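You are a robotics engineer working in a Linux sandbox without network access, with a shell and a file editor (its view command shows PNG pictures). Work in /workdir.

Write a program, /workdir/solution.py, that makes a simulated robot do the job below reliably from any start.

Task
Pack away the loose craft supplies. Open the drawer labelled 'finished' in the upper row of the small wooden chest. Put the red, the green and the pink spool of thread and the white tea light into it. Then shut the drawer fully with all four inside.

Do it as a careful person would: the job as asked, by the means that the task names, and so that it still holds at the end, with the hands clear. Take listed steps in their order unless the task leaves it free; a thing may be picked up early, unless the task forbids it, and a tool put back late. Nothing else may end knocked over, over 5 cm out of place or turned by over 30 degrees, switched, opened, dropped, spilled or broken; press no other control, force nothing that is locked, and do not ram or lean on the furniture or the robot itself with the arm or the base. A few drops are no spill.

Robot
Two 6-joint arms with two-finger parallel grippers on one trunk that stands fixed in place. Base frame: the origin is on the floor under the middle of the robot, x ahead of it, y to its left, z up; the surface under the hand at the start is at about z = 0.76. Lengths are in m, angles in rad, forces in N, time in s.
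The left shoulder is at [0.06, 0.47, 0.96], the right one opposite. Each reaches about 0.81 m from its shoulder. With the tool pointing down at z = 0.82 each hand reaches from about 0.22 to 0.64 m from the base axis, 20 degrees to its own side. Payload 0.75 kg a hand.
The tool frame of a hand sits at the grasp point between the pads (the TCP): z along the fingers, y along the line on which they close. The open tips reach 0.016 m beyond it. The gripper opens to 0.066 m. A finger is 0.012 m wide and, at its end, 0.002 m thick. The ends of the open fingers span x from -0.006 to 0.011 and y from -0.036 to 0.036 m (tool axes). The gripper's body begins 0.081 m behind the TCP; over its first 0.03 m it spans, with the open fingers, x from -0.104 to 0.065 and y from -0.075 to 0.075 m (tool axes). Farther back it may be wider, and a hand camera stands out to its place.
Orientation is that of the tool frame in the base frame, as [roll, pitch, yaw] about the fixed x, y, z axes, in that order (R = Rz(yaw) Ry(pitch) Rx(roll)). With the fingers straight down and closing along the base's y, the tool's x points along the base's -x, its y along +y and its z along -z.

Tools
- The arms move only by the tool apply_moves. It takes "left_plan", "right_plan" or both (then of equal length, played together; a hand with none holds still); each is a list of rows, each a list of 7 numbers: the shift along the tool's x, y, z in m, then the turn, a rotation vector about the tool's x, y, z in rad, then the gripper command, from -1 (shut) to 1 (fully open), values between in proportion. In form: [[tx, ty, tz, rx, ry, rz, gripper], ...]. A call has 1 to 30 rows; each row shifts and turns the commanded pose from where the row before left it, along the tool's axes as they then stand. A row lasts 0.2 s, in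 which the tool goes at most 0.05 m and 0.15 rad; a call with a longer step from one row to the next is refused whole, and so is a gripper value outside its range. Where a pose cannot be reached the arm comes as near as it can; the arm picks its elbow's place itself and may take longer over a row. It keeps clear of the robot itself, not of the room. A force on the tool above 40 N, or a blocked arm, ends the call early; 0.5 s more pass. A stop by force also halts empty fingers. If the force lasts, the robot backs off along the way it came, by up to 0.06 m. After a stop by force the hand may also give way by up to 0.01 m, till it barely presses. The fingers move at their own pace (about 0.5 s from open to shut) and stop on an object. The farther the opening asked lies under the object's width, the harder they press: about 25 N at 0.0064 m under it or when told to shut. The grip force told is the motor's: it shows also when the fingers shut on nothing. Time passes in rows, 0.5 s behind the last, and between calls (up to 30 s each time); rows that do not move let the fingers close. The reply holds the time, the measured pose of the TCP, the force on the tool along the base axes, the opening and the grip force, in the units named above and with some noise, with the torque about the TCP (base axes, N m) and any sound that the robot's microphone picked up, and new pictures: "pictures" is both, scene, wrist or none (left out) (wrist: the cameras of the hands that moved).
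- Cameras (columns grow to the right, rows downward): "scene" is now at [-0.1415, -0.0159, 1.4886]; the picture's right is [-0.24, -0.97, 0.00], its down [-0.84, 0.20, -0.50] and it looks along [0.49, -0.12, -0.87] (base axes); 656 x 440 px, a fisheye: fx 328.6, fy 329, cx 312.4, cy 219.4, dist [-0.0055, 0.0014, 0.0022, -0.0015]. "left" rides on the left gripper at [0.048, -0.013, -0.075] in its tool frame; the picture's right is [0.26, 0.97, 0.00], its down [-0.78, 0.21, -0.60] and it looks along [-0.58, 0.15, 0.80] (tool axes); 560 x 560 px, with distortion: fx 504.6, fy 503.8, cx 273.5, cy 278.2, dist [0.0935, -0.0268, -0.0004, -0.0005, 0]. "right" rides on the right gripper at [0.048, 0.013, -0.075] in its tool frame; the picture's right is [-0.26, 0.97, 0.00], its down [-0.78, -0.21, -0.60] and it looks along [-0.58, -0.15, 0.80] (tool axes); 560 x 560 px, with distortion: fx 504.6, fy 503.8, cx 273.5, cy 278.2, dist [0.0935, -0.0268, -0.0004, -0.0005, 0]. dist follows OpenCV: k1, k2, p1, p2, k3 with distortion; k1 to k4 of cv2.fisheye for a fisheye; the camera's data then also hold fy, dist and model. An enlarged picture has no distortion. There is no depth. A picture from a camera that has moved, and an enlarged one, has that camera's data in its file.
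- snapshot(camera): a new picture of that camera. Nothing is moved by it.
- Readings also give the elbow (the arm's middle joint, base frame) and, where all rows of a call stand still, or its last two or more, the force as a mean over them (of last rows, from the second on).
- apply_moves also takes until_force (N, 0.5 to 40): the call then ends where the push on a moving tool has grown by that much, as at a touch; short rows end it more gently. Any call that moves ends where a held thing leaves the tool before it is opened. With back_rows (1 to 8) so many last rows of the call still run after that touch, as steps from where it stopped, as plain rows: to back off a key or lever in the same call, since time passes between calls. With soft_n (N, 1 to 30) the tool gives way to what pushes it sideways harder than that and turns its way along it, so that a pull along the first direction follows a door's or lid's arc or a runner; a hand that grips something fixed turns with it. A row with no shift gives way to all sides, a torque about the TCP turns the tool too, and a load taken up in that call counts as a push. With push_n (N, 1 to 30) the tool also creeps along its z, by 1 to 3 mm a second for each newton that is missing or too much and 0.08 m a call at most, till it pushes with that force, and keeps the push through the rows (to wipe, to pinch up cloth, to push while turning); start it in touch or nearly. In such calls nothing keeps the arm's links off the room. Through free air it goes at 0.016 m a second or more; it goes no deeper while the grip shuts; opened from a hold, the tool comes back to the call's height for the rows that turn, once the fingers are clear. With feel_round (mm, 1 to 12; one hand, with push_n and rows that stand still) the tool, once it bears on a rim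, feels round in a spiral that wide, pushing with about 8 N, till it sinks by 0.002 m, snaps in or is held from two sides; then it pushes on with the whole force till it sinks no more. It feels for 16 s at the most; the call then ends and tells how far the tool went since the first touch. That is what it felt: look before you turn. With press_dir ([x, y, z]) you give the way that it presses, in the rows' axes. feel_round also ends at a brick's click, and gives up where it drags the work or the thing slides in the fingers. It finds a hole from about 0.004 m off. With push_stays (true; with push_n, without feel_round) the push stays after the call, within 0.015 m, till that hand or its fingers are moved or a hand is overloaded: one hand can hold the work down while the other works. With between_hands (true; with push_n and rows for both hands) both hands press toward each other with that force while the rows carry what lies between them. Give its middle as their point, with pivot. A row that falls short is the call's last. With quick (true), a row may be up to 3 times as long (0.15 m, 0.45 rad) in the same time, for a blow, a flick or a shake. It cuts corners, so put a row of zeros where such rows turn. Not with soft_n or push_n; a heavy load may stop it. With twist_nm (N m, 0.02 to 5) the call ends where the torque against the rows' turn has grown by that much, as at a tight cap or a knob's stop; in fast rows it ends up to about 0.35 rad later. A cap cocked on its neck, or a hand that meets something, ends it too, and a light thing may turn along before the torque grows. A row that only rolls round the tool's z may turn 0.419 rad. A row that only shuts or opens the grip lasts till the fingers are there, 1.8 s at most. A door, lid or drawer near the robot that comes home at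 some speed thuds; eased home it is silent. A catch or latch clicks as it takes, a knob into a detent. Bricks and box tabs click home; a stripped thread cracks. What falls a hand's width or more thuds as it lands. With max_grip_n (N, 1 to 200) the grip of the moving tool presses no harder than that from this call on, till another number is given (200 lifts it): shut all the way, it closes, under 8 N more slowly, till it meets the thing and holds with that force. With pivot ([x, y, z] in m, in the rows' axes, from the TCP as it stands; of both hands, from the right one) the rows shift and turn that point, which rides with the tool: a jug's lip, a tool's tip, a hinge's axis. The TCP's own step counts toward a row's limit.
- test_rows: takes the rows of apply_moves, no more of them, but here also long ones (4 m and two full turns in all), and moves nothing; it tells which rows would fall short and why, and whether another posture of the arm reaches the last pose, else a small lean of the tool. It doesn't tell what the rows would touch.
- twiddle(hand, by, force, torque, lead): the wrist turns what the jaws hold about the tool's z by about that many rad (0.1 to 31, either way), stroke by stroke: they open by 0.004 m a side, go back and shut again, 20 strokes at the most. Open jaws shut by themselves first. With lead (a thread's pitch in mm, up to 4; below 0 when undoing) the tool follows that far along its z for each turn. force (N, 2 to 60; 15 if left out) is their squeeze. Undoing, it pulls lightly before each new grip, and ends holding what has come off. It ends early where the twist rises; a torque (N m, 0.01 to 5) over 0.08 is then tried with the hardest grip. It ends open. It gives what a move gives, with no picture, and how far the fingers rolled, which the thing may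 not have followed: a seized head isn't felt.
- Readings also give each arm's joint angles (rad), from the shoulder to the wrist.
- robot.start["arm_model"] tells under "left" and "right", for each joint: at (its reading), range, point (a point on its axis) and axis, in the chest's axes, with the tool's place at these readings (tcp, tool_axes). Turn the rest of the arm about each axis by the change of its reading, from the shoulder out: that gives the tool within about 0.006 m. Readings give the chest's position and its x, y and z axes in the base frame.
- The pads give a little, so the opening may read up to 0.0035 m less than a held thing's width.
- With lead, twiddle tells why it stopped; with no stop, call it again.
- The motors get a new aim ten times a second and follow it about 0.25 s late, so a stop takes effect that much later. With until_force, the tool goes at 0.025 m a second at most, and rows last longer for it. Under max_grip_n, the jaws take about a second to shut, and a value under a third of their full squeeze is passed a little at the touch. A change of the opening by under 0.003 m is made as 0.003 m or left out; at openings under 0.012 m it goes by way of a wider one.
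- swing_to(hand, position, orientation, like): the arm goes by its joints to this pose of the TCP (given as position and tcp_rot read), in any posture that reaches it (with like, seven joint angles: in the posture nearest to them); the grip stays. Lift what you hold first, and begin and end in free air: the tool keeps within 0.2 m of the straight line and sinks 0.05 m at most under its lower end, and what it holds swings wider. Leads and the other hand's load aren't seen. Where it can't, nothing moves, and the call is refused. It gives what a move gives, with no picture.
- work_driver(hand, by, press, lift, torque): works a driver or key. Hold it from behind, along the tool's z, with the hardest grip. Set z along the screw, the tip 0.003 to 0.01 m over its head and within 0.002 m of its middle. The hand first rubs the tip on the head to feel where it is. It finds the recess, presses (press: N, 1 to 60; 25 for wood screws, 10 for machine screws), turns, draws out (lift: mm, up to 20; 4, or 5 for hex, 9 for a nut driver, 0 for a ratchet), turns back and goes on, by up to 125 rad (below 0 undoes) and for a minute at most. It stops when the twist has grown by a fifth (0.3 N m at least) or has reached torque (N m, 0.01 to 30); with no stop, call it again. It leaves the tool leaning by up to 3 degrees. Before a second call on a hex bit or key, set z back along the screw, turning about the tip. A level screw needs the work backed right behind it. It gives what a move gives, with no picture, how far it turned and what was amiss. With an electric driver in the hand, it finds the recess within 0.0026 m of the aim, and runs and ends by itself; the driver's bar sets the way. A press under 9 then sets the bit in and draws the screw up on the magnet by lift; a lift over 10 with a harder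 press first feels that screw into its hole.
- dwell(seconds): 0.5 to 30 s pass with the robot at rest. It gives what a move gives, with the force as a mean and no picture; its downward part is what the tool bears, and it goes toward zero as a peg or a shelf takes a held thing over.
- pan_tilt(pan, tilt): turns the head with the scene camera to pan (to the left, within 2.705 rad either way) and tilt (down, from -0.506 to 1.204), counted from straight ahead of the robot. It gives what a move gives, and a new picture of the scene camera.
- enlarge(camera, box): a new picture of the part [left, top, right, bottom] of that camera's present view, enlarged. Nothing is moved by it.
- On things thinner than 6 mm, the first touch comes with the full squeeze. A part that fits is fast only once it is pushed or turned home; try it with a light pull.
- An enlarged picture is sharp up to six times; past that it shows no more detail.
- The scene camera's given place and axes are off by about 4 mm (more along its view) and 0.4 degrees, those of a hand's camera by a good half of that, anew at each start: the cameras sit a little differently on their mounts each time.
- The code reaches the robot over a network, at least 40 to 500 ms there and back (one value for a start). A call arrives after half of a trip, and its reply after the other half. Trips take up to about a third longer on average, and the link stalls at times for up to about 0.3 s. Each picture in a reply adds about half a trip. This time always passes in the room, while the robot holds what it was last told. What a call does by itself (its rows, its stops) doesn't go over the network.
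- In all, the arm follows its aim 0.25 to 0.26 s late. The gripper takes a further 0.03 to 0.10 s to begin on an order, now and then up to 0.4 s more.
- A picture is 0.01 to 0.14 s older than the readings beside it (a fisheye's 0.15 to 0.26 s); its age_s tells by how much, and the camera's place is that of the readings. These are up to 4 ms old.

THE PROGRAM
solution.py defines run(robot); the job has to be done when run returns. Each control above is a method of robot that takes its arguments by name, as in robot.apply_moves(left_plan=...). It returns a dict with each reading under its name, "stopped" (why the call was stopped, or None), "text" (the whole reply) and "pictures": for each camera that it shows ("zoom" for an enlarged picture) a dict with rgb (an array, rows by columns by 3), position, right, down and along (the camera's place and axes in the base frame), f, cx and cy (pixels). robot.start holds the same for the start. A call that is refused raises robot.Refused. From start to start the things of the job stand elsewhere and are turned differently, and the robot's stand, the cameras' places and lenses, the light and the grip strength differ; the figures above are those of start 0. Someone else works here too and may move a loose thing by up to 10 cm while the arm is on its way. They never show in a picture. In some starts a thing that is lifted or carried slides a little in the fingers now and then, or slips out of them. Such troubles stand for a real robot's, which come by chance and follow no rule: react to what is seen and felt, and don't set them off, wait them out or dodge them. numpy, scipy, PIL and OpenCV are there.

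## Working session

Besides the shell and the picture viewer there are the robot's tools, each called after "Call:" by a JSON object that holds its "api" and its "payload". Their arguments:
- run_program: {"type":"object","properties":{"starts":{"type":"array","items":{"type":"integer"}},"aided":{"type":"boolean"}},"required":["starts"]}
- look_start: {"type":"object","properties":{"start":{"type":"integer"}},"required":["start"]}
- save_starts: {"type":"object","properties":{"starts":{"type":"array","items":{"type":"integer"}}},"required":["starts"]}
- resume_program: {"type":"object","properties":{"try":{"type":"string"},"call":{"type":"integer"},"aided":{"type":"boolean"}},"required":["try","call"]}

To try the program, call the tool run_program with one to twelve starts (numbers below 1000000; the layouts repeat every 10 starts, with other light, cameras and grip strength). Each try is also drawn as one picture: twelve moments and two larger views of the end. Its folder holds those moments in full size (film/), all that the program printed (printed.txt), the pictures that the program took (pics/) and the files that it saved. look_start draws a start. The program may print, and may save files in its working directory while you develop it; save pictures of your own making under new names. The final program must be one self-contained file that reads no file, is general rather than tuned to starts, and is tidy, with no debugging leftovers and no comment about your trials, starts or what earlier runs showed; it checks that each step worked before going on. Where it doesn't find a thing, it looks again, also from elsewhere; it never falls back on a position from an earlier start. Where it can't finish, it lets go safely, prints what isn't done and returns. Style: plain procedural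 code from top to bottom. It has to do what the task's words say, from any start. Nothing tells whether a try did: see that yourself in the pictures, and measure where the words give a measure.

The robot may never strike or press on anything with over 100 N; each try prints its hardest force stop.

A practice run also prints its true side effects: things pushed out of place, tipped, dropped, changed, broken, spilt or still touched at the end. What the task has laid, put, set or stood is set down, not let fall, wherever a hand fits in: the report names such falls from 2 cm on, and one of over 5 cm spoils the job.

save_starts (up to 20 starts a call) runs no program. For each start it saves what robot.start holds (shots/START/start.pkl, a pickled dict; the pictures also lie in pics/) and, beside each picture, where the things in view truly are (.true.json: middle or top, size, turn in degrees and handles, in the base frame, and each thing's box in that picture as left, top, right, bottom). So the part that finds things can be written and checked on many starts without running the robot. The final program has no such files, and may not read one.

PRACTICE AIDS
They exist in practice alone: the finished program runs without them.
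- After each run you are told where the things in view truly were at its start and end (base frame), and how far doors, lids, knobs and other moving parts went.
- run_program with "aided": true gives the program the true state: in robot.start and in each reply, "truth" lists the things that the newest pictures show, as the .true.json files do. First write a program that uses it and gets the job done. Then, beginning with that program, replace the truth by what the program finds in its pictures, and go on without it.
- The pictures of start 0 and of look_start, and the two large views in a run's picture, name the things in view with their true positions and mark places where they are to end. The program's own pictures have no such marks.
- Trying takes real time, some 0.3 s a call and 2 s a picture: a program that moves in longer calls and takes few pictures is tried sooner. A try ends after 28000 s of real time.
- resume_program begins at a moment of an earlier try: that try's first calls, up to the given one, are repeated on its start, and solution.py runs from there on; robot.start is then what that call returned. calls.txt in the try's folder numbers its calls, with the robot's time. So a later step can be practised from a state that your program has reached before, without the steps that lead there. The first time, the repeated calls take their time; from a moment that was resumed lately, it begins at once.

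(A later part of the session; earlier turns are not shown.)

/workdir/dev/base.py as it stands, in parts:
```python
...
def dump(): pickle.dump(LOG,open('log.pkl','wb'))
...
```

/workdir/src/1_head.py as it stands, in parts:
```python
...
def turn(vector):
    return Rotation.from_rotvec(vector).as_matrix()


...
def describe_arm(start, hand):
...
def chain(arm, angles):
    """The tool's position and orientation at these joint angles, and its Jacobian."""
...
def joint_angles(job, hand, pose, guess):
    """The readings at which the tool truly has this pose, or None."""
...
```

View /workdir/view/a.png

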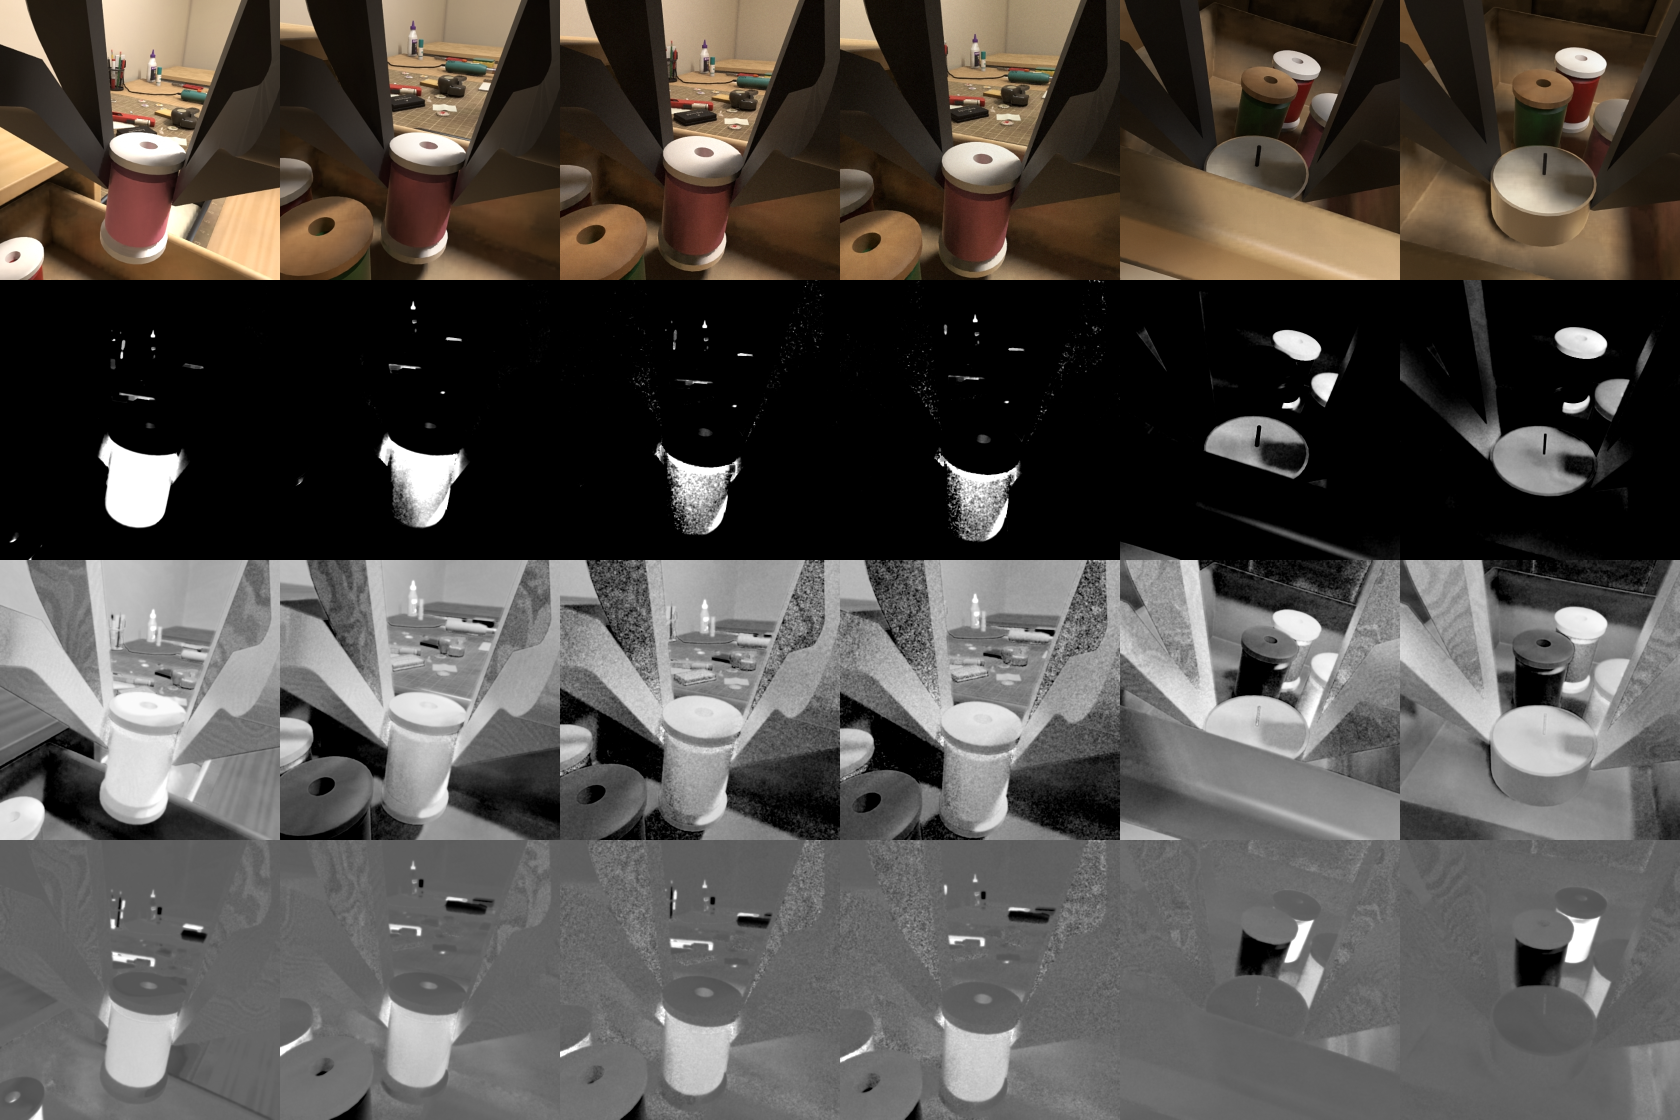

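```bash
cd /workdir && f() { awk -v a=$2 -v b=$3 '{n=substr($0,2,3)+0; if(n>=a&&n<=b)print}' runs/012_start$1/notes.txt | grep -v '    survey' | cut -c1-165; }; echo 9; f 9 55 66; f 9 88 101; f 9 212 221; echo 8; f 8 226 237
```

```text
9
[ 55 t=96]    move l [ 0.318 -0.066  0.83 ] err [-2.4  0.8 -4.4] rot 0.4 F 18 gap 0.0252 q5 0.316
[ 56 t=97] load False [12.4  0.  17. ] [-0.9  0.2 -2. ] swing -0.04 33 1.0 0.0252
[ 56 t=97]   way red s [ 0.127 -0.005  0.     0.004  0.813  0.035] [ 0.09 -0.    0.07 -0.03  0.59  0.13] [17 16 15 13 12 11 11  7  7]
[ 57 t=101]    move l [ 0.317 -0.056  0.948] err [ 0.7 -0.4  0.7] rot 0.2 F 9 gap 0.0252 q5 0.632
[ 58 t=104]    move l [0.427 0.021 1.033] err [-3.4  1.2 -0.5] rot 0.2 F 20 gap 0.0252 q5 0.927
[ 59 t=106]    move l [0.525 0.012 0.987] err [ 0.3 -1.4  0.6] rot 0.3 F 31 gap 0.0252 q5 1.185
[ 60 t=107]    move l [0.525 0.012 0.987] err [ 1.5 -1.3  0.8] rot 0.4 F 36 gap 0.0252 q5 1.176
[ 61 t=108] load False [12.4  0.  17. ] [-0.8 -0.4 -3.4] swing -0.07 30 0.97 0.0252
[ 62 t=109]    move l [0.525 0.012 0.975] err [ 2.1  0.4 -1.6] rot 0.4 F 16 gap 0.0252 q5 1.173
[ 63 t=110]    move l [0.525 0.012 0.963] err [0.3 0.2 3.1] rot 0.1 F 35 gap 0.0252 q5 1.126
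[ 64 t=111]    move l [0.525 0.012 0.963] err [-1.4  1.1 -6.4] rot 0.5 F 35 gap 0.0252 q5 1.107
[ 65 t=112]    move l [0.525 0.012 0.963] err [-0.6 -0.4  5.7] rot 0.4 F 28 gap 0.0252 q5 1.127
[ 65 t=112] reached 2 of 9
[ 66 t=113]    move l [0.525 0.012 0.975] err [-0.6 -0.3 -2.9] rot 0.2 F 31 gap 0.0252 q5 1.145
[ 88 t=154]   match red s [0.3985 0.1038 0.7827] az1.00 36 1.00 (21 0.58)
[ 90 t=159]    move l [0.386 0.102 0.825] err [-1.2  1.6 -0.4] rot 0.5 F 17 gap 0.0243 q5 0.81
[ 91 t=160] load False [10.3  0.  13.8] [ 1.1  0.1 -1.5] swing -0.04 30 0.97 0.0243
[ 91 t=160]   way red s [ 0.127 -0.005  0.     0.041  0.795  0.083] [ 0.09 -0.    0.08  0.06  0.55  0.22] [18 17 16 14 13 12 11 11  8  7]
[ 92 t=164]    move l [0.45  0.131 0.897] err [-1.4 -0.3 -1.2] rot 0.7 F 10 gap 0.0243 q5 0.436
[ 93 t=166]    move l [0.496 0.109 0.982] err [-2.  -0.5  1.6] rot 0.5 F 18 gap 0.0243 q5 0.859
[ 94 t=168]    move l [0.524 0.012 0.993] err [2.6 3.3 0.1] rot 0.5 F 30 gap 0.0243 q5 1.171
[ 95 t=169]    move l [0.524 0.012 0.993] err [ 0.7 -0.3 -0. ] rot 0.1 F 32 gap 0.0243 q5 1.176
[ 96 t=170] load False [10.3  0.  13.8] [ 1.7  0.3 -3.3] swing -0.07 30 0.97 0.0243
[ 97 t=171]    move l [0.525 0.012 0.981] err [-0.3  0.2 -0.8] rot 0.5 F 14 gap 0.0243 q5 1.189
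[ 98 t=172]    move l [0.525 0.012 0.969] err [ 1.8 -0.5  4.1] rot 0.4 F 35 gap 0.0243 q5 1.143
[ 99 t=173]    move l [0.525 0.012 0.969] err [ 0.7 -0.  -1.2] rot 0.2 F 36 gap 0.0243 q5 1.121
[100 t=174]    move l [0.525 0.012 0.957] err [-1.  -0.5  5.8] rot 0.5 F 22 gap 0.0243 q5 1.091
[101 t=175]    move l [0.525 0.012 0.957] err [-0.8 -1.3 -5.5] rot 0.3 F 27 gap 0.0243 q5 1.089
[101 t=175] reached 3 of 10
[212 t=374]   match green [ 0.3188 -0.1416  0.784 ] az1.00 36 1.00 (14 0.39)
[214 t=378]    move l [ 0.317 -0.132  0.833] err [ 0.1  2.  -4.3] rot 0.6 F 28 gap 0.0249 q5 0.747
[215 t=379] load False [ 8.3 -0.  19.4] [-1.1  0.9 -1. ] swing -0.01 29 1.0 0.0249
[215 t=379]   way green [ 0.094  0.005  0.003 -0.082  0.46   0.101] [ 0.09  0.01  0.08 -0.09  0.51  0.15] [18 16 15 14 13 12  7]
[216 t=384]    move l [ 0.392 -0.043  1.029] err [-1.5  0.6 -3.5] rot 0.4 F 23 gap 0.0249 q5 1.22
[217 t=387]    move l [0.52  0.021 0.991] err [-0.4  0.8  1.5] rot 0.4 F 33 gap 0.0249 q5 1.213
[218 t=388]    move l [0.52  0.021 0.991] err [1.8 0.  0.2] rot 0.4 F 33 gap 0.0249 q5 1.232
[219 t=388] load False [ 8.3 -0.  19.4] [-0.5 -0.1 -2.8] swing -0.03 30 0.97 0.0249
[220 t=390]    move l [0.521 0.021 0.979] err [-0.8 -0.3 -9.7] rot 0.5 F 19 gap 0.0249 q5 1.182
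[221 t=391]    move l [0.521 0.021 0.979] err [ 0.5  0.1 10. ] rot 0.7 F 33 gap 0.0249 q5 1.23
[221 t=391] reached 1 of 7
8
[226 t=377]    move l [0.492 0.18  0.975] err [-2.2 -0.5  1.5] rot 0.5 F 22 gap 0.0372 q5 1.379
[227 t=379]    move l [0.482 0.055 0.969] err [0.7 0.4 0.2] rot 0.3 F 33 gap 0.037 q5 1.513
[228 t=380]    move l [0.482 0.055 0.969] err [ 0.8 -0.4  3. ] rot 0.3 F 12 gap 0.037 q5 1.517
[229 t=381]    move l [0.482 0.055 0.969] err [ 0.7 -0.9 -1.2] rot 0.2 F 37 gap 0.037 q5 1.501
[230 t=382] load False [ 4.1  0.  15.4] [ 0.5 -0.3 -3.5] swing -0.02 25 0.86 0.037
[231 t=383]    move l [0.483 0.055 0.958] err [-3.5 -0.  -4.1] rot 0.9 F 12 gap 0.037 q5 1.51
[232 t=384]    move l [0.483 0.055 0.958] err [ 2.3 -1.4  1.9] rot 0.7 F 11 gap 0.037 q5 1.501
[233 t=385]    move l [0.483 0.055 0.958] err [-0.3  1.2  2.2] rot 0.1 F 34 gap 0.037 q5 1.503
[234 t=386]    move l [0.483 0.054 0.946] err [ 1.3 -0.4  0.7] rot 0.3 F 18 gap 0.037 q5 1.499
[235 t=387]    move l [0.484 0.054 0.934] err [-1.4  1.7 -7.8] rot 1.1 F 33 gap 0.037 q5 1.497
[236 t=389]    move l [0.484 0.054 0.934] err [ 2.7 -2.2  8.7] rot 1.3 F 10 gap 0.037 q5 1.497
[236 t=389] reached 3 of 7
[237 t=390]    move l [0.483 0.054 0.946] err [-3.1  0.7 -2.1] rot 0.9 F 19 gap 0.037 q5 1.513
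```

```bash
cd /workdir && cat dev/plot.py | head -30; cat > dev/fric.py <<'EOF'
exec(open('dev/load.py').read())
def extract(d,hand='left'):
    L=pickle.load(open(d+'/log.pkl','rb')); st=L[0][2]; arm=describe_arm(st,hand)
    job={'state':np.zeros(40),hand:arm}
    q=np.array(st[hand+'_joint angles'])[arm['joints']]; p,R,_=chain(arm,q); qc=q.copy(); out=[]
    for i,(m,kw,o) in enumerate(L[1:],1):
        if m!='apply_moves' or hand+'_plan' not in kw: continue
        if o['stopped']: break
        moving=False
        for r in kw[hand+'_plan']:
            p=p+R@r[:3]; R=R@turn(r[3:6]); moving|=any(r[:6])
            if any(r[:6]):
                n=joint_angles(job,hand,(p,R),qc); qc=qc if n is None else n
        q0=q; q=np.array(o[hand+'_joint angles'])[arm['joints']]
        pp,RR,J=chain(arm,q); J=J.copy(); J[3:]/=0.2
        tau=J.T@np.r_[o[hand+'_ft_force'],o[hand+'_torque']]
        lever=np.sum((pp-0.2*RR[:,2]-arm['points'][1])[:2]**2)
        out.append(dict(i=i,q=q,q0=q0,qc=qc.copy(),tau=tau,lever=lever,moving=moving,p=pp,t=o['time'],n=len(kw[hand+'_plan'])))
    return out
if __name__=='__main__':
    D={s:extract(f'runs/012_start{s}') for s in (0,2,3,7,8,9,21)}
    pickle.dump(D,open('/tmp/fric.pkl','wb'))
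EOF
python3 dev/fric.py && python3 - <<'EOF'
import pickle,numpy as np,cv2
D=pickle.load(open('/tmp/fric.pkl','rb'))
def sc(x,y,c,xr,yr,t):
    im=np.full((250,260,3),255,np.uint8)
    X=((x-xr[0])/(xr[1]-xr[0])*260).astype(int); Y=(250-(y-yr[0])/(yr[1]-yr[0])*250).astype(int)
    y0=int(250+yr[0]/(yr[1]-yr[0])*250); cv2.line(im,(0,y0),(260,y0),(200,200,200))
    for a,b,k in zip(X,Y,c): cv2.circle(im,(int(a),int(b)),1,[(255,0,0),(0,160,0),(0,0,255)][k],-1)
    cv2.putText(im,t,(3,12),0,0.4,(0,0,0)); cv2.rectangle(im,(0,0),(259,249),(0,0,0)); return im
rows=[]
for s in (0,3,8,9):
    d=D[s]; e=np.array([x['qc']-x['q'] for x in d]); tau=np.array([x['tau'] for x in d]); dq=np.array([x['q']-x['q0'] for x in d])
    c=np.where(dq>0.002,2,np.where(dq<-0.002,0,1))
    rows.append(np.hstack([sc(tau[:,j],e[:,j],c[:,j],(-tr,tr),(-er,er),f's{s} j{j} tau+-{tr} e+-{er}') for j,(tr,er) in enumerate(((3,.012),(15,.05),(8,.03),(1,.015),(1,.015),(0.5,.015)))]))
cv2.imwrite('/workdir/view/a.png',np.vstack(rows))
EOF
```

```text
import numpy as np, cv2
COL=[(0,0,220),(0,160,0),(220,0,0),(0,160,220),(200,0,200),(90,90,90),(160,160,0)]
def plot(Y,title='',X=None,size=(700,240),lim=None):
    Y=np.array(Y,float); Y=Y.reshape(len(Y),-1); W,H=size; im=np.full((H,W,3),255,np.uint8)
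    X=np.arange(len(Y)) if X is None else np.array(X,float)
    lo,hi=lim or (np.nanmin(Y),np.nanmax(Y)+1e-9); f=lambda x,y:(int(40+(x-X.min())/(np.ptp(X)+1e-9)*(W-50)),int(H-12-(y-lo)/(hi-lo)*(H-30)))
    st=10**np.floor(np.log10((hi-lo)/2)); st*=2 if (hi-lo)/st>10 else 1
    for y in np.arange(np.ceil(lo/st)*st,hi,st):
        cv2.line(im,f(X.min(),y),f(X.max(),y),(215,215,215)); cv2.putText(im,f'{y:.4g}',(0,f(0,y)[1]+4),0,0.38,(0,0,0))
    for k in range(Y.shape[1]):
        P=[f(x,y) for x,y in zip(X,Y[:,k])]
        cv2.polylines(im,[np.array(P)],False,COL[k%7],1,cv2.LINE_AA)
        for p in P: cv2.circle(im,p,2,COL[k%7],-1)
    cv2.putText(im,title,(45,12),0,0.45,(0,0,0)); return im
```

View /workdir/view/a.png

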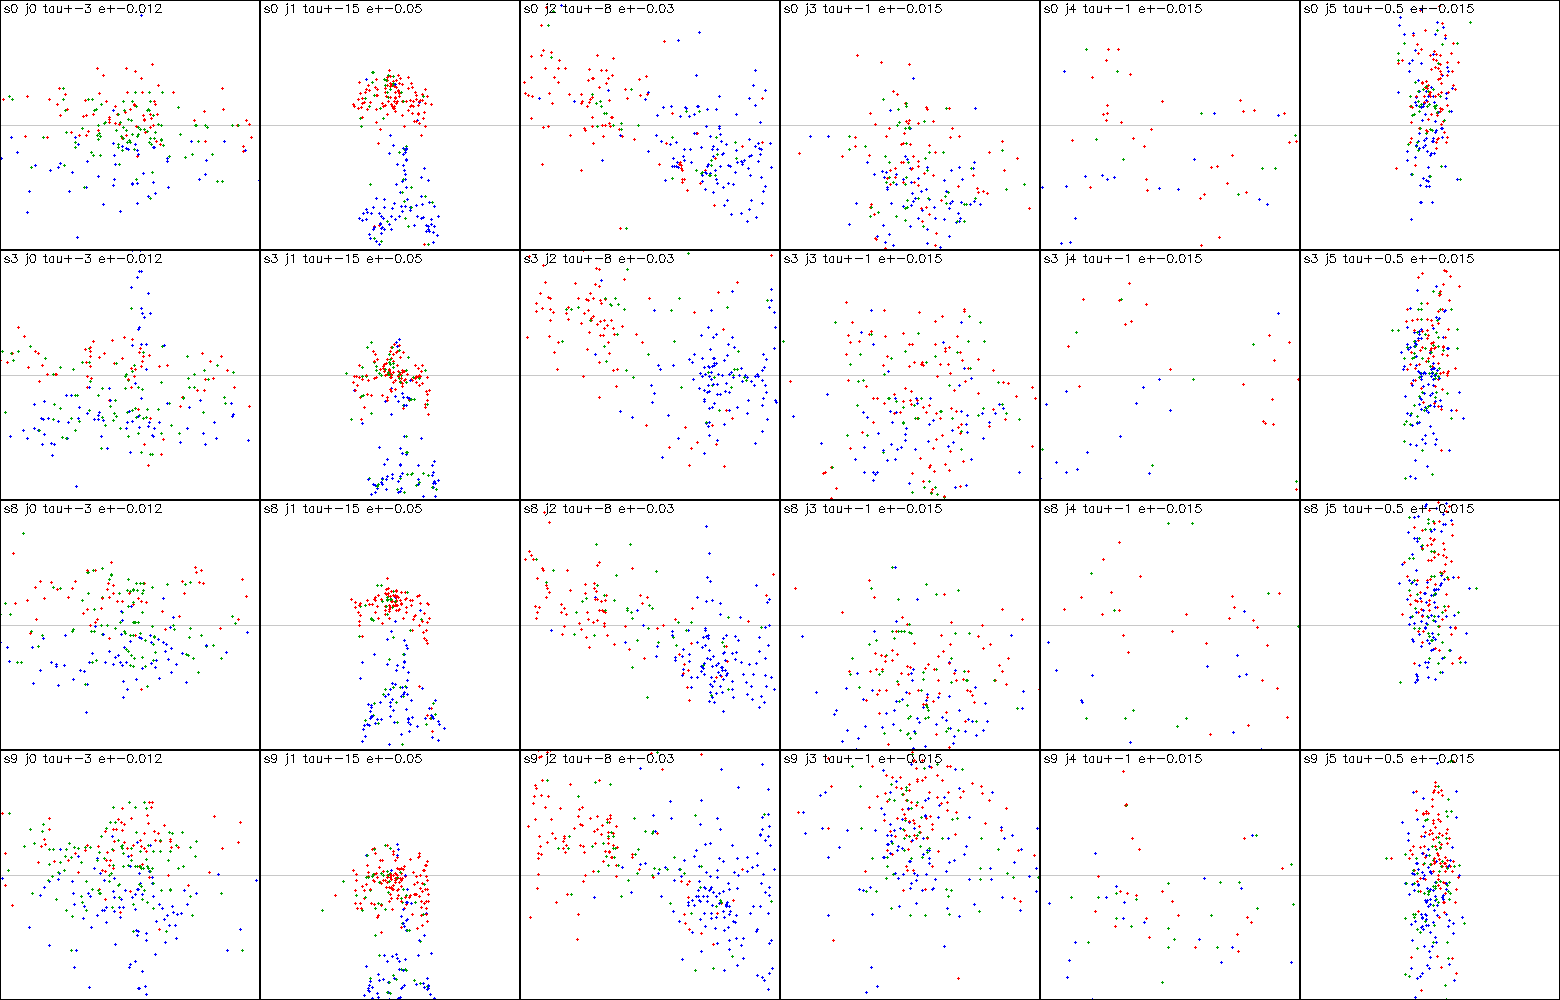

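```bash
cd /workdir && cat > /tmp/f2.py <<'EOF'
exec(open('dev/load.py').read())
D=pickle.load(open('/tmp/fric.pkl','rb'))
from scipy.optimize import least_squares
def sc(x,y,c,xr,yr,t,W=260,H=220):
    im=np.full((H,W,3),255,np.uint8)
    X=((x-xr[0])/(xr[1]-xr[0])*W).astype(int); Y=(H-(y-yr[0])/(yr[1]-yr[0])*H).astype(int)
    for g in np.arange(np.ceil(yr[0]/0.01),yr[1]/0.01)*0.01:
        y0=int(H-(g-yr[0])/(yr[1]-yr[0])*H); cv2.line(im,(0,y0),(W,y0),(120,120,120) if abs(g)<1e-9 else (220,220,220))
    for a,b,k in zip(X,Y,c): cv2.circle(im,(int(a),int(b)),1,[(255,0,0),(0,160,0),(0,0,255)][k],-1)
    cv2.putText(im,t,(3,12),0,0.4,(0,0,0)); cv2.rectangle(im,(0,0),(W-1,H-1),(0,0,0)); return im
rows=[]; OUT={}
for s in D:
    L=pickle.load(open(f'runs/012_start{s}/log.pkl','rb')); arm=describe_arm(L[0][2],'left')
    d=[x for x in D[s] if x['moving']]
    e=np.array([x['qc']-x['q'] for x in d]); dq=np.array([x['q']-x['q0'] for x in d]); lev=np.array([x['lever'] for x in d])
    A=[]
    for x in d:
        p,R,J=chain(arm,x['qc']); r=p-[0.3,0.1,1.0]
        T=np.block([[np.eye(3),-np.cross(np.eye(3),r).T*-1],[np.zeros((3,3)),0.2*np.eye(3)]]); T[:3,3:]=np.array([np.cross(a,r) for a in np.eye(3)]).T
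        A.append(np.linalg.solve(J,T))
    A=np.array(A); sg=np.sign(dq)*(np.abs(dq)>0.003)
    def res(z):
        ee=e+A@z[:6]; b=z[6:12]+np.outer(lev,[0,z[12],0,0,0,0]); c=np.outer(lev,[0,z[13],0,0,0,0])+[0,z[14],z[15],0,z[16],0]
        return np.r_[((ee-c-b*sg)*(sg!=0)).ravel(),z[14:]*0.3]
    z=least_squares(res,np.zeros(17),loss='soft_l1',f_scale=0.002).x
    print(s,np.round(z*1000,1))
    ee=e+A@z[:6]; c=(sg+1).astype(int); OUT[s]=dict(e=ee,dq=dq,lev=lev,d=d)
    if s in(0,3,8,9,21): rows.append(np.hstack([sc(lev,ee[:,j],c[:,j],(0,0.35),yr,f's{s} j{j}') for j,yr in enumerate(((-.012,.012),(-.06,.03),(-.03,.03),(-.015,.015),(-.02,.02),(-.015,.015)))]))
pickle.dump(OUT,open('/tmp/fric2.pkl','wb'))
cv2.imwrite('/workdir/view/a.png',np.vstack(rows))
EOF
python3 /tmp/f2.py
```

```text
0 [ -0.9  -0.9   9.6 -18.9  -7.9  -0.9   3.    9.9   5.3   2.9   3.3   2.6  42.9 -70.4  -7.1 -11.2   1.1]
2 [  0.7  -1.1   6.1 -14.9  -5.3  -1.4   2.6   6.9   7.6   2.3   4.6   2.7  49.6 -76.6  -3.5  -8.2  -0. ]
3 [  0.2  -2.1   5.2 -11.8  -6.8  -0.1   2.8   9.4   7.2   3.7   3.5   3.3  40.4 -80.6  -1.9  -8.9   0.8]
7 [  0.   -0.8   5.3 -12.4 -11.1  -2.3   2.6  10.2   6.5   2.3   3.8   3.2  45.  -71.1  -5.1  -9.7  -1.1]
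8 [ -0.2  -0.5   7.1 -15.1  -5.4  -1.7   2.9  10.    6.2   2.9   4.    3.   38.3 -64.8  -6.2 -11.   -0.2]
9 [  1.1  -0.5   1.6   1.4  -7.9   0.8   2.8  11.1   7.4   3.4   3.4   3.5  34.5 -61.6  -6.   -8.7  -1.3]
21 [ -1.   -1.    7.7 -14.2  -8.9  -0.2   2.6  11.6   6.1   3.2   4.    2.8  34.1 -67.   -6.3  -8.5   0.7]
```

View /workdir/view/a.png

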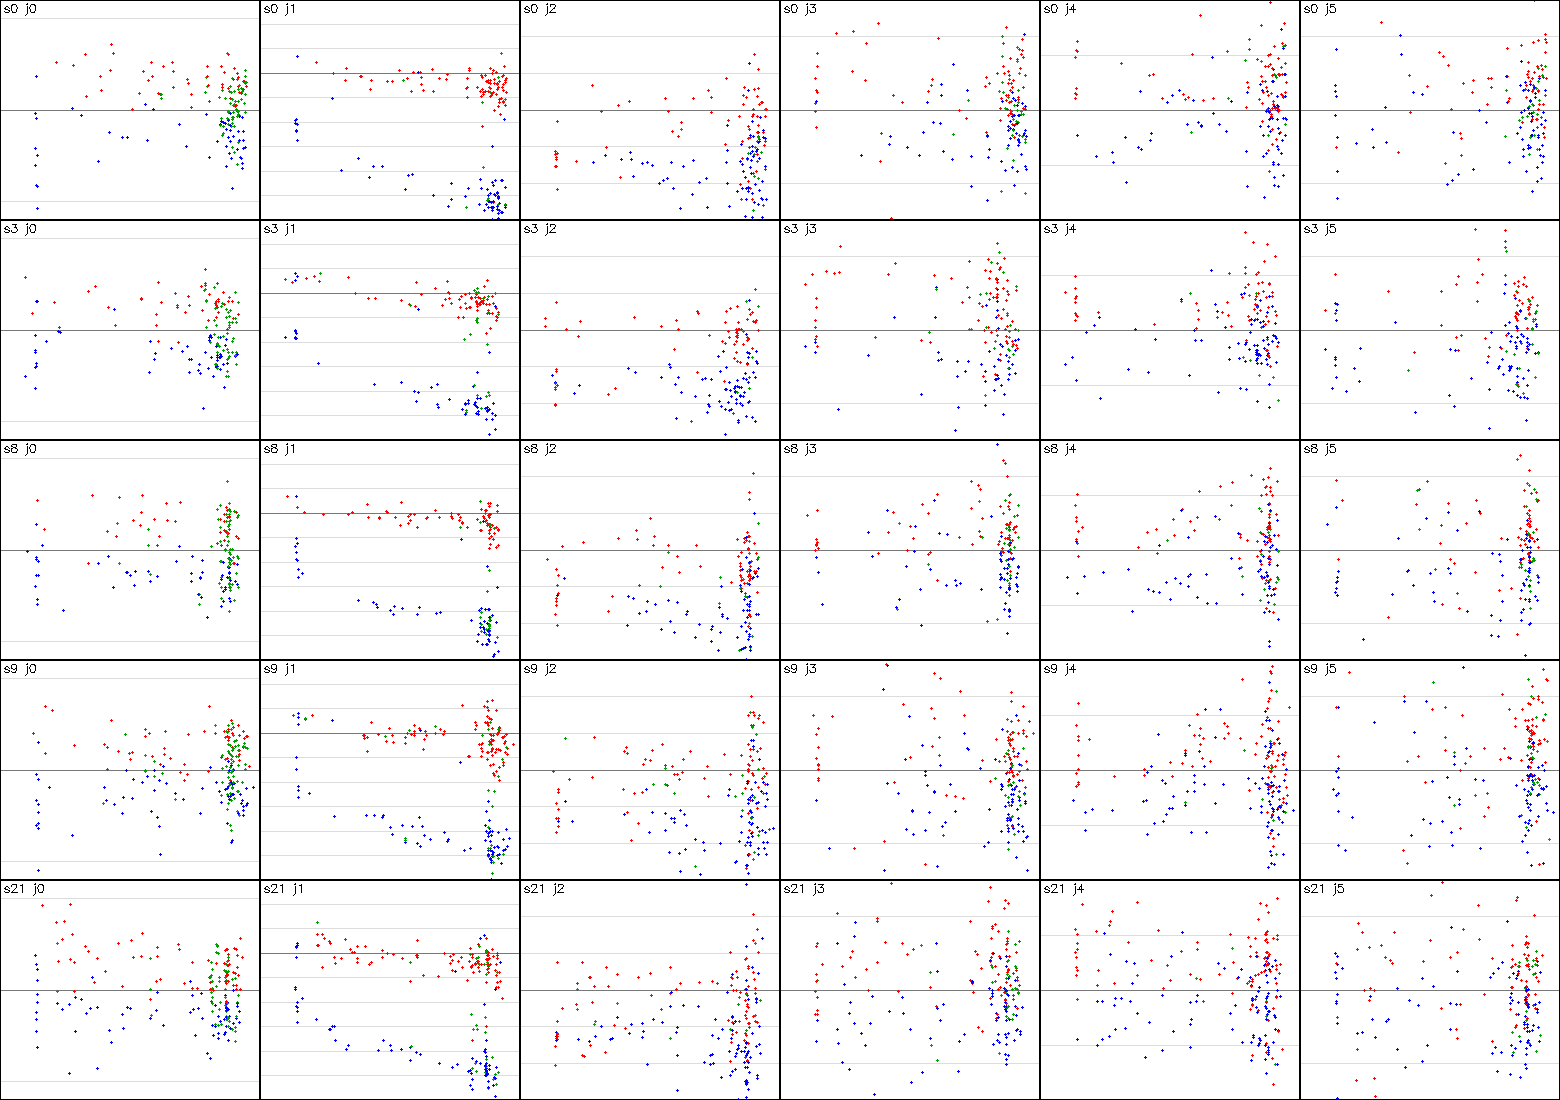

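```bash
cd /workdir && cat > /tmp/f3.py <<'EOF'
import pickle,numpy as np,cv2
O=pickle.load(open('/tmp/fric2.pkl','rb'))
def sc(x,y,c,xr,yr,t,W=1500,H=190):
    im=np.full((H,W,3),255,np.uint8)
    X=((x-xr[0])/(xr[1]-xr[0])*W).astype(int); Y=(H-(y-yr[0])/(yr[1]-yr[0])*H).astype(int)
    for g in np.arange(np.ceil(yr[0]/0.01),yr[1]/0.01)*0.01:
        y0=int(H-(g-yr[0])/(yr[1]-yr[0])*H); cv2.line(im,(0,y0),(W,y0),(120,120,120) if abs(g)<1e-9 else (220,220,220))
    for a,b,k in zip(X,Y,c): cv2.circle(im,(int(a),int(b)),2,[(255,0,0),(0,160,0),(0,0,255)][k],-1)
    cv2.putText(im,t,(3,12),0,0.4,(0,0,0)); cv2.rectangle(im,(0,0),(W-1,H-1),(0,0,0)); return im
o=O[9]; c=(np.sign(o['dq'])*(np.abs(o['dq'])>0.0015)+1).astype(int); i=np.array([x['i'] for x in o['d']])
cv2.imwrite('/workdir/view/a.png',np.vstack([sc(i,o['e'][:,j],c[:,j],(0,370),yr,f'j{j}') for j,yr in enumerate(((-.012,.012),(-.06,.03),(-.03,.03),(-.015,.015),(-.02,.02),(-.015,.015)))]))
np.set_printoptions(precision=1,suppress=True,linewidth=200)
for x,e,dq in zip(o['d'],o['e'],o['dq']):
    if 58<=x['i']<=66 or 94<=x['i']<=101 or 217<=x['i']<=221: print(x['i'],x['n'],'dq',dq*1000,'e',e*1000,'tau',x['tau'][:3])
EOF
python3 /tmp/f3.py
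```

```text
58 9 dq [-203.  -65. -188.   42.  295.  534.] e [ -9.2   1.  -27.8  12.5   7.5  -7.9] tau [-0.9  1.8  5.8]
59 7 dq [-127.  435. -634.   82.  258. -199.] e [ -8.    5.8 -43.6   9.4  17.5 -13. ] tau [-1.3  3.5  6.6]
60 1 dq [-2. -2.  5.  0. -9. -1.] e [ -6.1 -47.  -11.1  -1.9   4.9  -3.2] tau [ 2.3 -2.3 -6.7]
62 3 dq [ 0. 18. 10. -9. -3. 14.] e [  0.  -16.6  12.1  -3.4  -9.2   3.3] tau [-1.   1.3  3.1]
63 2 dq [  2. -19.  62.  -7. -47.  21.] e [  1.1 -59.7  20.   -4.8 -15.6   5.3] tau [ 1.8 -1.7 -6.5]
64 1 dq [  2.  -2.  33.  -7. -19.   8.] e [ -0.2 -45.9  -5.3   0.9  -3.   -0.7] tau [ 1.3 -2.  -6.8]
65 2 dq [  0.  -2. -33.   6.  20.  -5.] e [ -3.4  -7.5 -11.5   6.6  -0.4  -7.6] tau [-1.3  2.5  6. ]
66 2 dq [  0.   4. -20.   3.  18.  -9.] e [ -6.6  -3.2 -30.   10.6  14.4 -16.6] tau [-1.4  3.1  6.6]
94 6 dq [  25.  391. -736.  232.  312. -403.] e [  3.7  12.9 -53.    5.3  22.  -11.3] tau [-2.   3.4  6.6]
95 1 dq [  5.   7. -13.   4.   5.  -7.] e [  4.4   9.3 -46.8   4.   20.2  -8.3] tau [-2.   4.2  7.3]
97 2 dq [-3. 19. -4. 10. 13.  2.] e [  0.5  -0.7 -14.8   0.3   4.4   2.3] tau [-0.4  0.3  2.2]
98 2 dq [  0.  -7.  42. -12. -46.  17.] e [  1.6 -52.8  12.2  -3.4 -17.    4.2] tau [ 1.1 -2.4 -6.8]
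99 1 dq [  0.  -8.  32.   0. -22.   4.] e [  2.7 -51.1   3.7   4.2  -6.2   1.6] tau [ 1.5 -1.6 -6.7]
100 2 dq [  2. -11.  38.  -3. -30.   8.] e [  1.8 -39.1   1.2  -1.3  -5.6   4.3] tau [ 0.3 -1.2 -4.4]
101 2 dq [ 1. 19. -2. -2. -2.  6.] e [ -2.7  -4.6 -13.1   0.4   0.3   1. ] tau [-0.4  2.8  6.3]
217 9 dq [-164.  163. -164. -212.   -7.  131.] e [ -2.1   4.4 -33.8  -5.   10.7   6.7] tau [-0.5  4.2  7.5]
218 1 dq [  1.  21. -35.  -8.  19.   7.] e [  4.  -10.8  -3.6  -6.7  -7.8   5.9] tau [-1.4  4.2  7.3]
220 2 dq [  2.   0.  68.  -2. -50.  12.] e [  3.6  -4.7 -32.4  -6.5  16.    5.2] tau [ 0.3 -2.8 -4.5]
221 2 dq [  0.   1. -63.  -2.  48.   0.] e [  2.7   1.5 -28.2  -3.7  12.5   3.1] tau [-1.3  4.   7.3]
```

View /workdir/view/a.png

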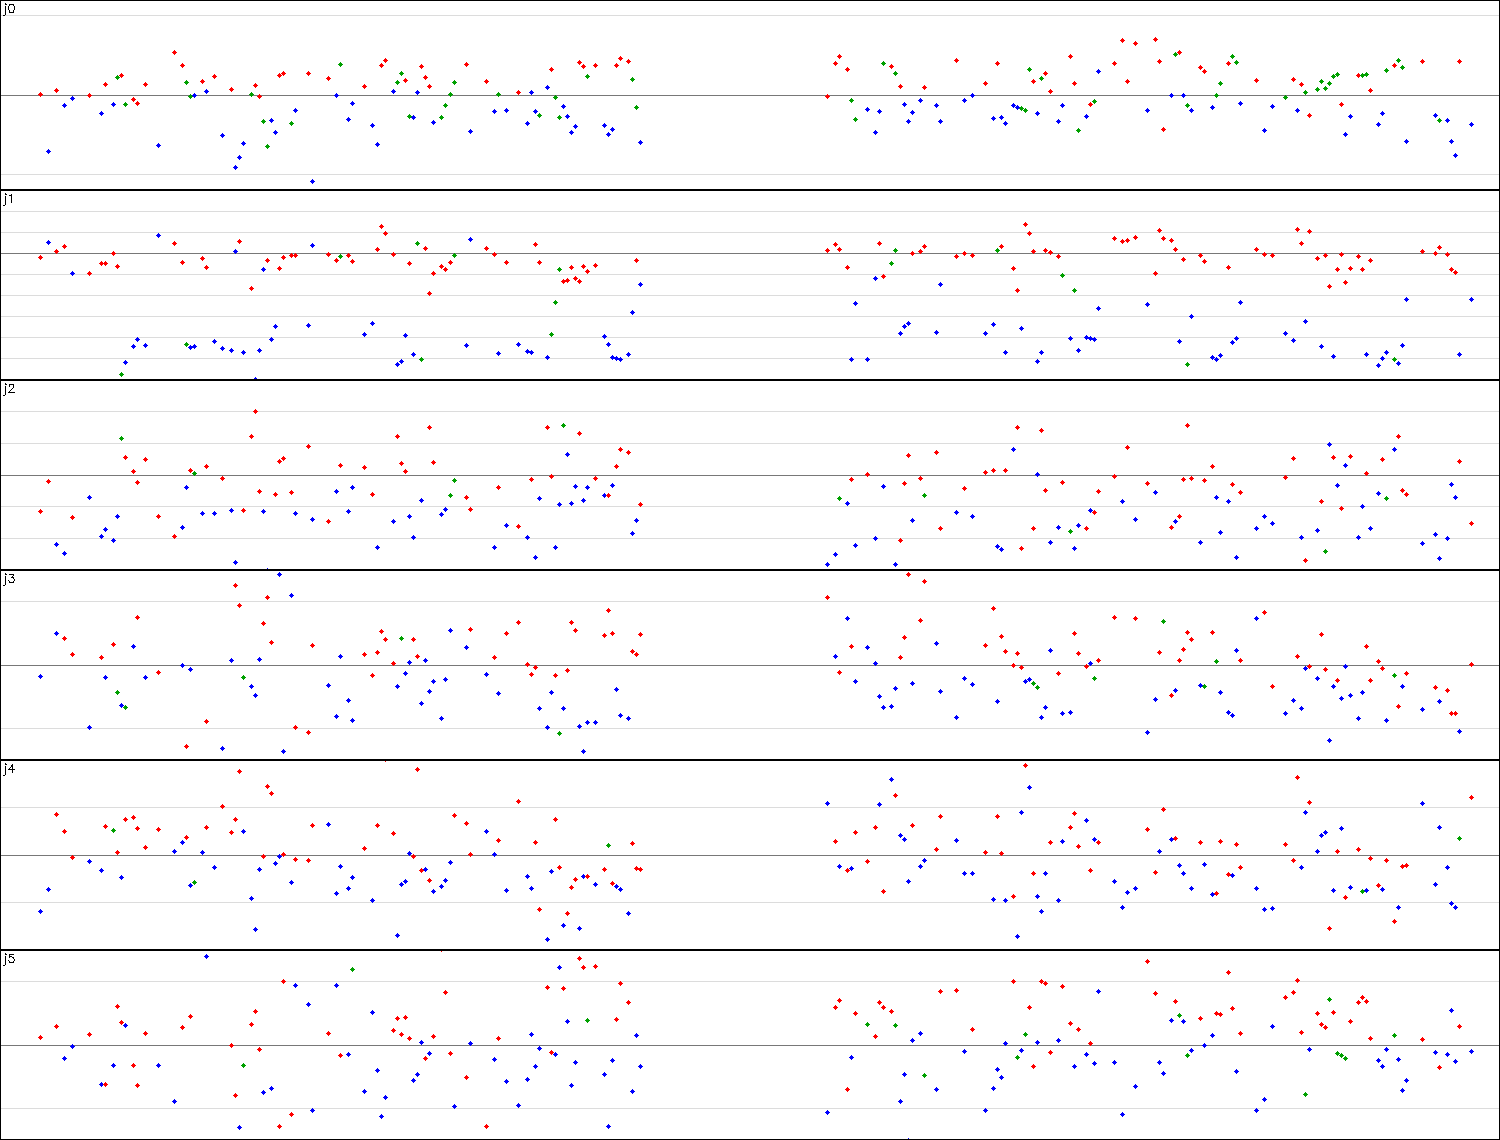

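```bash
cd /workdir && cat > /tmp/f4.py <<'EOF'
exec(open('dev/load.py').read())
D=pickle.load(open('/tmp/fric.pkl','rb')); O=pickle.load(open('/tmp/fric2.pkl','rb'))
np.set_printoptions(precision=1,suppress=True,linewidth=200)
dq=np.array([x['q']-x['q0'] for s in D for x in D[s] if not x['moving']])
print('still calls',len(dq),'rms',np.sqrt((dq**2).mean(0))*1000,'share moving>2',(np.abs(dq)>0.002).mean(0)*100, 'max',np.abs(dq).max(0)*1000)
# j0 residual increments
for j,b in ((0,.0028),(5,.003)):
  inc=[]
  for s,o in O.items():
    sg=np.sign(o['dq'][:,j])*(np.abs(o['dq'][:,j])>0.0025); r=o['e'][:,j]-b*sg
    for k in range(1,len(r)):
        if sg[k] and sg[k-1]: inc.append((o['d'][k]['n'],r[k],r[k-1],o['d'][k]['t']-o['d'][k-1]['t']))
  inc=np.array(inc)
  for lo,hi in ((1,1),(2,2),(3,4),(5,8),(9,30)):
    m=(inc[:,0]>=lo)&(inc[:,0]<=hi); print(j,lo,hi,m.sum(),'sd',round(inc[m,1].std()*1000,2),'corr',round(np.corrcoef(inc[m,1],inc[m,2])[0,1],2),'inc sd',round((inc[m,1]-inc[m,2]).std()*1000,2))
# end errors by stretch
rows=[]
for s in D:
    L=pickle.load(open(f'runs/012_start{s}/log.pkl','rb')); arm=describe_arm(L[0][2],'left')
    for c,h,b,a,q,ld in pickle.load(open(f'runs/012_start{s}/moves.pkl','rb')):
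        if h=='left':
            p,R,_=chain(arm,q); p1,R1,_=chain(arm,a[0]); p0=chain(arm,b[0])[0]
            rows.append([np.linalg.norm(p-0.2*R[:,2]-arm['points'][1]),np.linalg.norm(p1-p0),*(p-p1),*b[1][1:3],*a[1][1:3]])
rows=np.array(rows)
for lo,hi in ((0.3,.5),(.5,.54),(.54,.56),(.56,.575),(.575,.585),(.585,.61)):
    m=(rows[:,0]>lo)&(rows[:,0]<=hi)&(rows[:,1]<0.03); print(lo,hi,m.sum(),'rms',np.sqrt((rows[m,2:5]**2).mean(0))*1000,'p95',np.percentile(np.abs(rows[m,2:5]),95,axis=0)*1000)
m=(rows[:,0]>.56)&(rows[:,1]<0.03)
for s0 in (-1,1):
  for s1 in (-1,1):
    for e0 in (-1,1):
      for e1 in (-1,1):
        k=m&np.all(rows[:,5:9]*[s0,s1,e0,e1]>0.9,1)
        if k.sum()>4: print((s0,s1),'->',(e0,e1),k.sum(),'mean z',round(rows[k,4].mean()*1000,1),'sd',round(rows[k,4].std()*1000,1))
EOF
python3 /tmp/f4.py
```

```text
still calls 565 rms [1.8 2.5 3.6 4.6 3.1 4.7] share moving>2 [26.  46.5 58.8 41.6 43.9 39.3] max [11. 14. 19. 29. 18. 34.]
0 1 1 44 sd 1.58 corr 0.05 inc sd 2.46
0 2 2 49 sd 1.45 corr 0.24 inc sd 2.02
0 3 4 114 sd 1.91 corr 0.28 inc sd 2.25
0 5 8 224 sd 2.14 corr 0.19 inc sd 2.86
0 9 30 174 sd 3.33 corr 0.07 inc sd 4.54
5 1 1 140 sd 5.82 corr 0.07 inc sd 8.28
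5 2 2 151 sd 4.37 corr 0.13 inc sd 5.81
5 3 4 248 sd 5.13 corr -0.04 inc sd 8.08
5 5 8 264 sd 7.3 corr 0.22 inc sd 8.57
5 9 30 200 sd 6.32 corr -0.14 inc sd 9.68
0.3 0.5 81 rms [1.3 1.6 2.2] p95 [2.5 3.  4.7]
0.5 0.54 49 rms [1.2 1.2 1.7] p95 [2.2 2.4 3.7]
0.54 0.56 114 rms [1.  1.  1.9] p95 [2.1 1.8 3.9]
0.56 0.575 150 rms [1.  1.  1.9] p95 [2.  2.2 4. ]
0.575 0.585 182 rms [0.9 1.  2.3] p95 [1.9 1.8 4.7]
0.585 0.61 259 rms [1.2 1.  2.8] p95 [2.3 2.  5.4]
(-1, -1) -> (-1, -1) 30 mean z -0.1 sd 2.5
(-1, -1) -> (-1, 1) 18 mean z -2.0 sd 2.1
(-1, -1) -> (1, -1) 21 mean z -0.9 sd 1.8
(-1, -1) -> (1, 1) 5 mean z -1.2 sd 2.4
(-1, 1) -> (-1, -1) 24 mean z 1.0 sd 2.2
(-1, 1) -> (-1, 1) 32 mean z 0.1 sd 2.5
(-1, 1) -> (1, -1) 27 mean z 0.1 sd 1.3
(-1, 1) -> (1, 1) 21 mean z -0.3 sd 1.9
(1, -1) -> (-1, -1) 18 mean z 2.4 sd 2.6
(1, -1) -> (-1, 1) 56 mean z 0.1 sd 1.7
(1, -1) -> (1, -1) 56 mean z -0.2 sd 1.7
(1, -1) -> (1, 1) 32 mean z -1.2 sd 2.5
(1, 1) -> (-1, -1) 9 mean z 3.5 sd 2.2
(1, 1) -> (-1, 1) 23 mean z 0.9 sd 2.2
(1, 1) -> (1, -1) 29 mean z 0.8 sd 2.3
(1, 1) -> (1, 1) 26 mean z -0.2 sd 1.9
```

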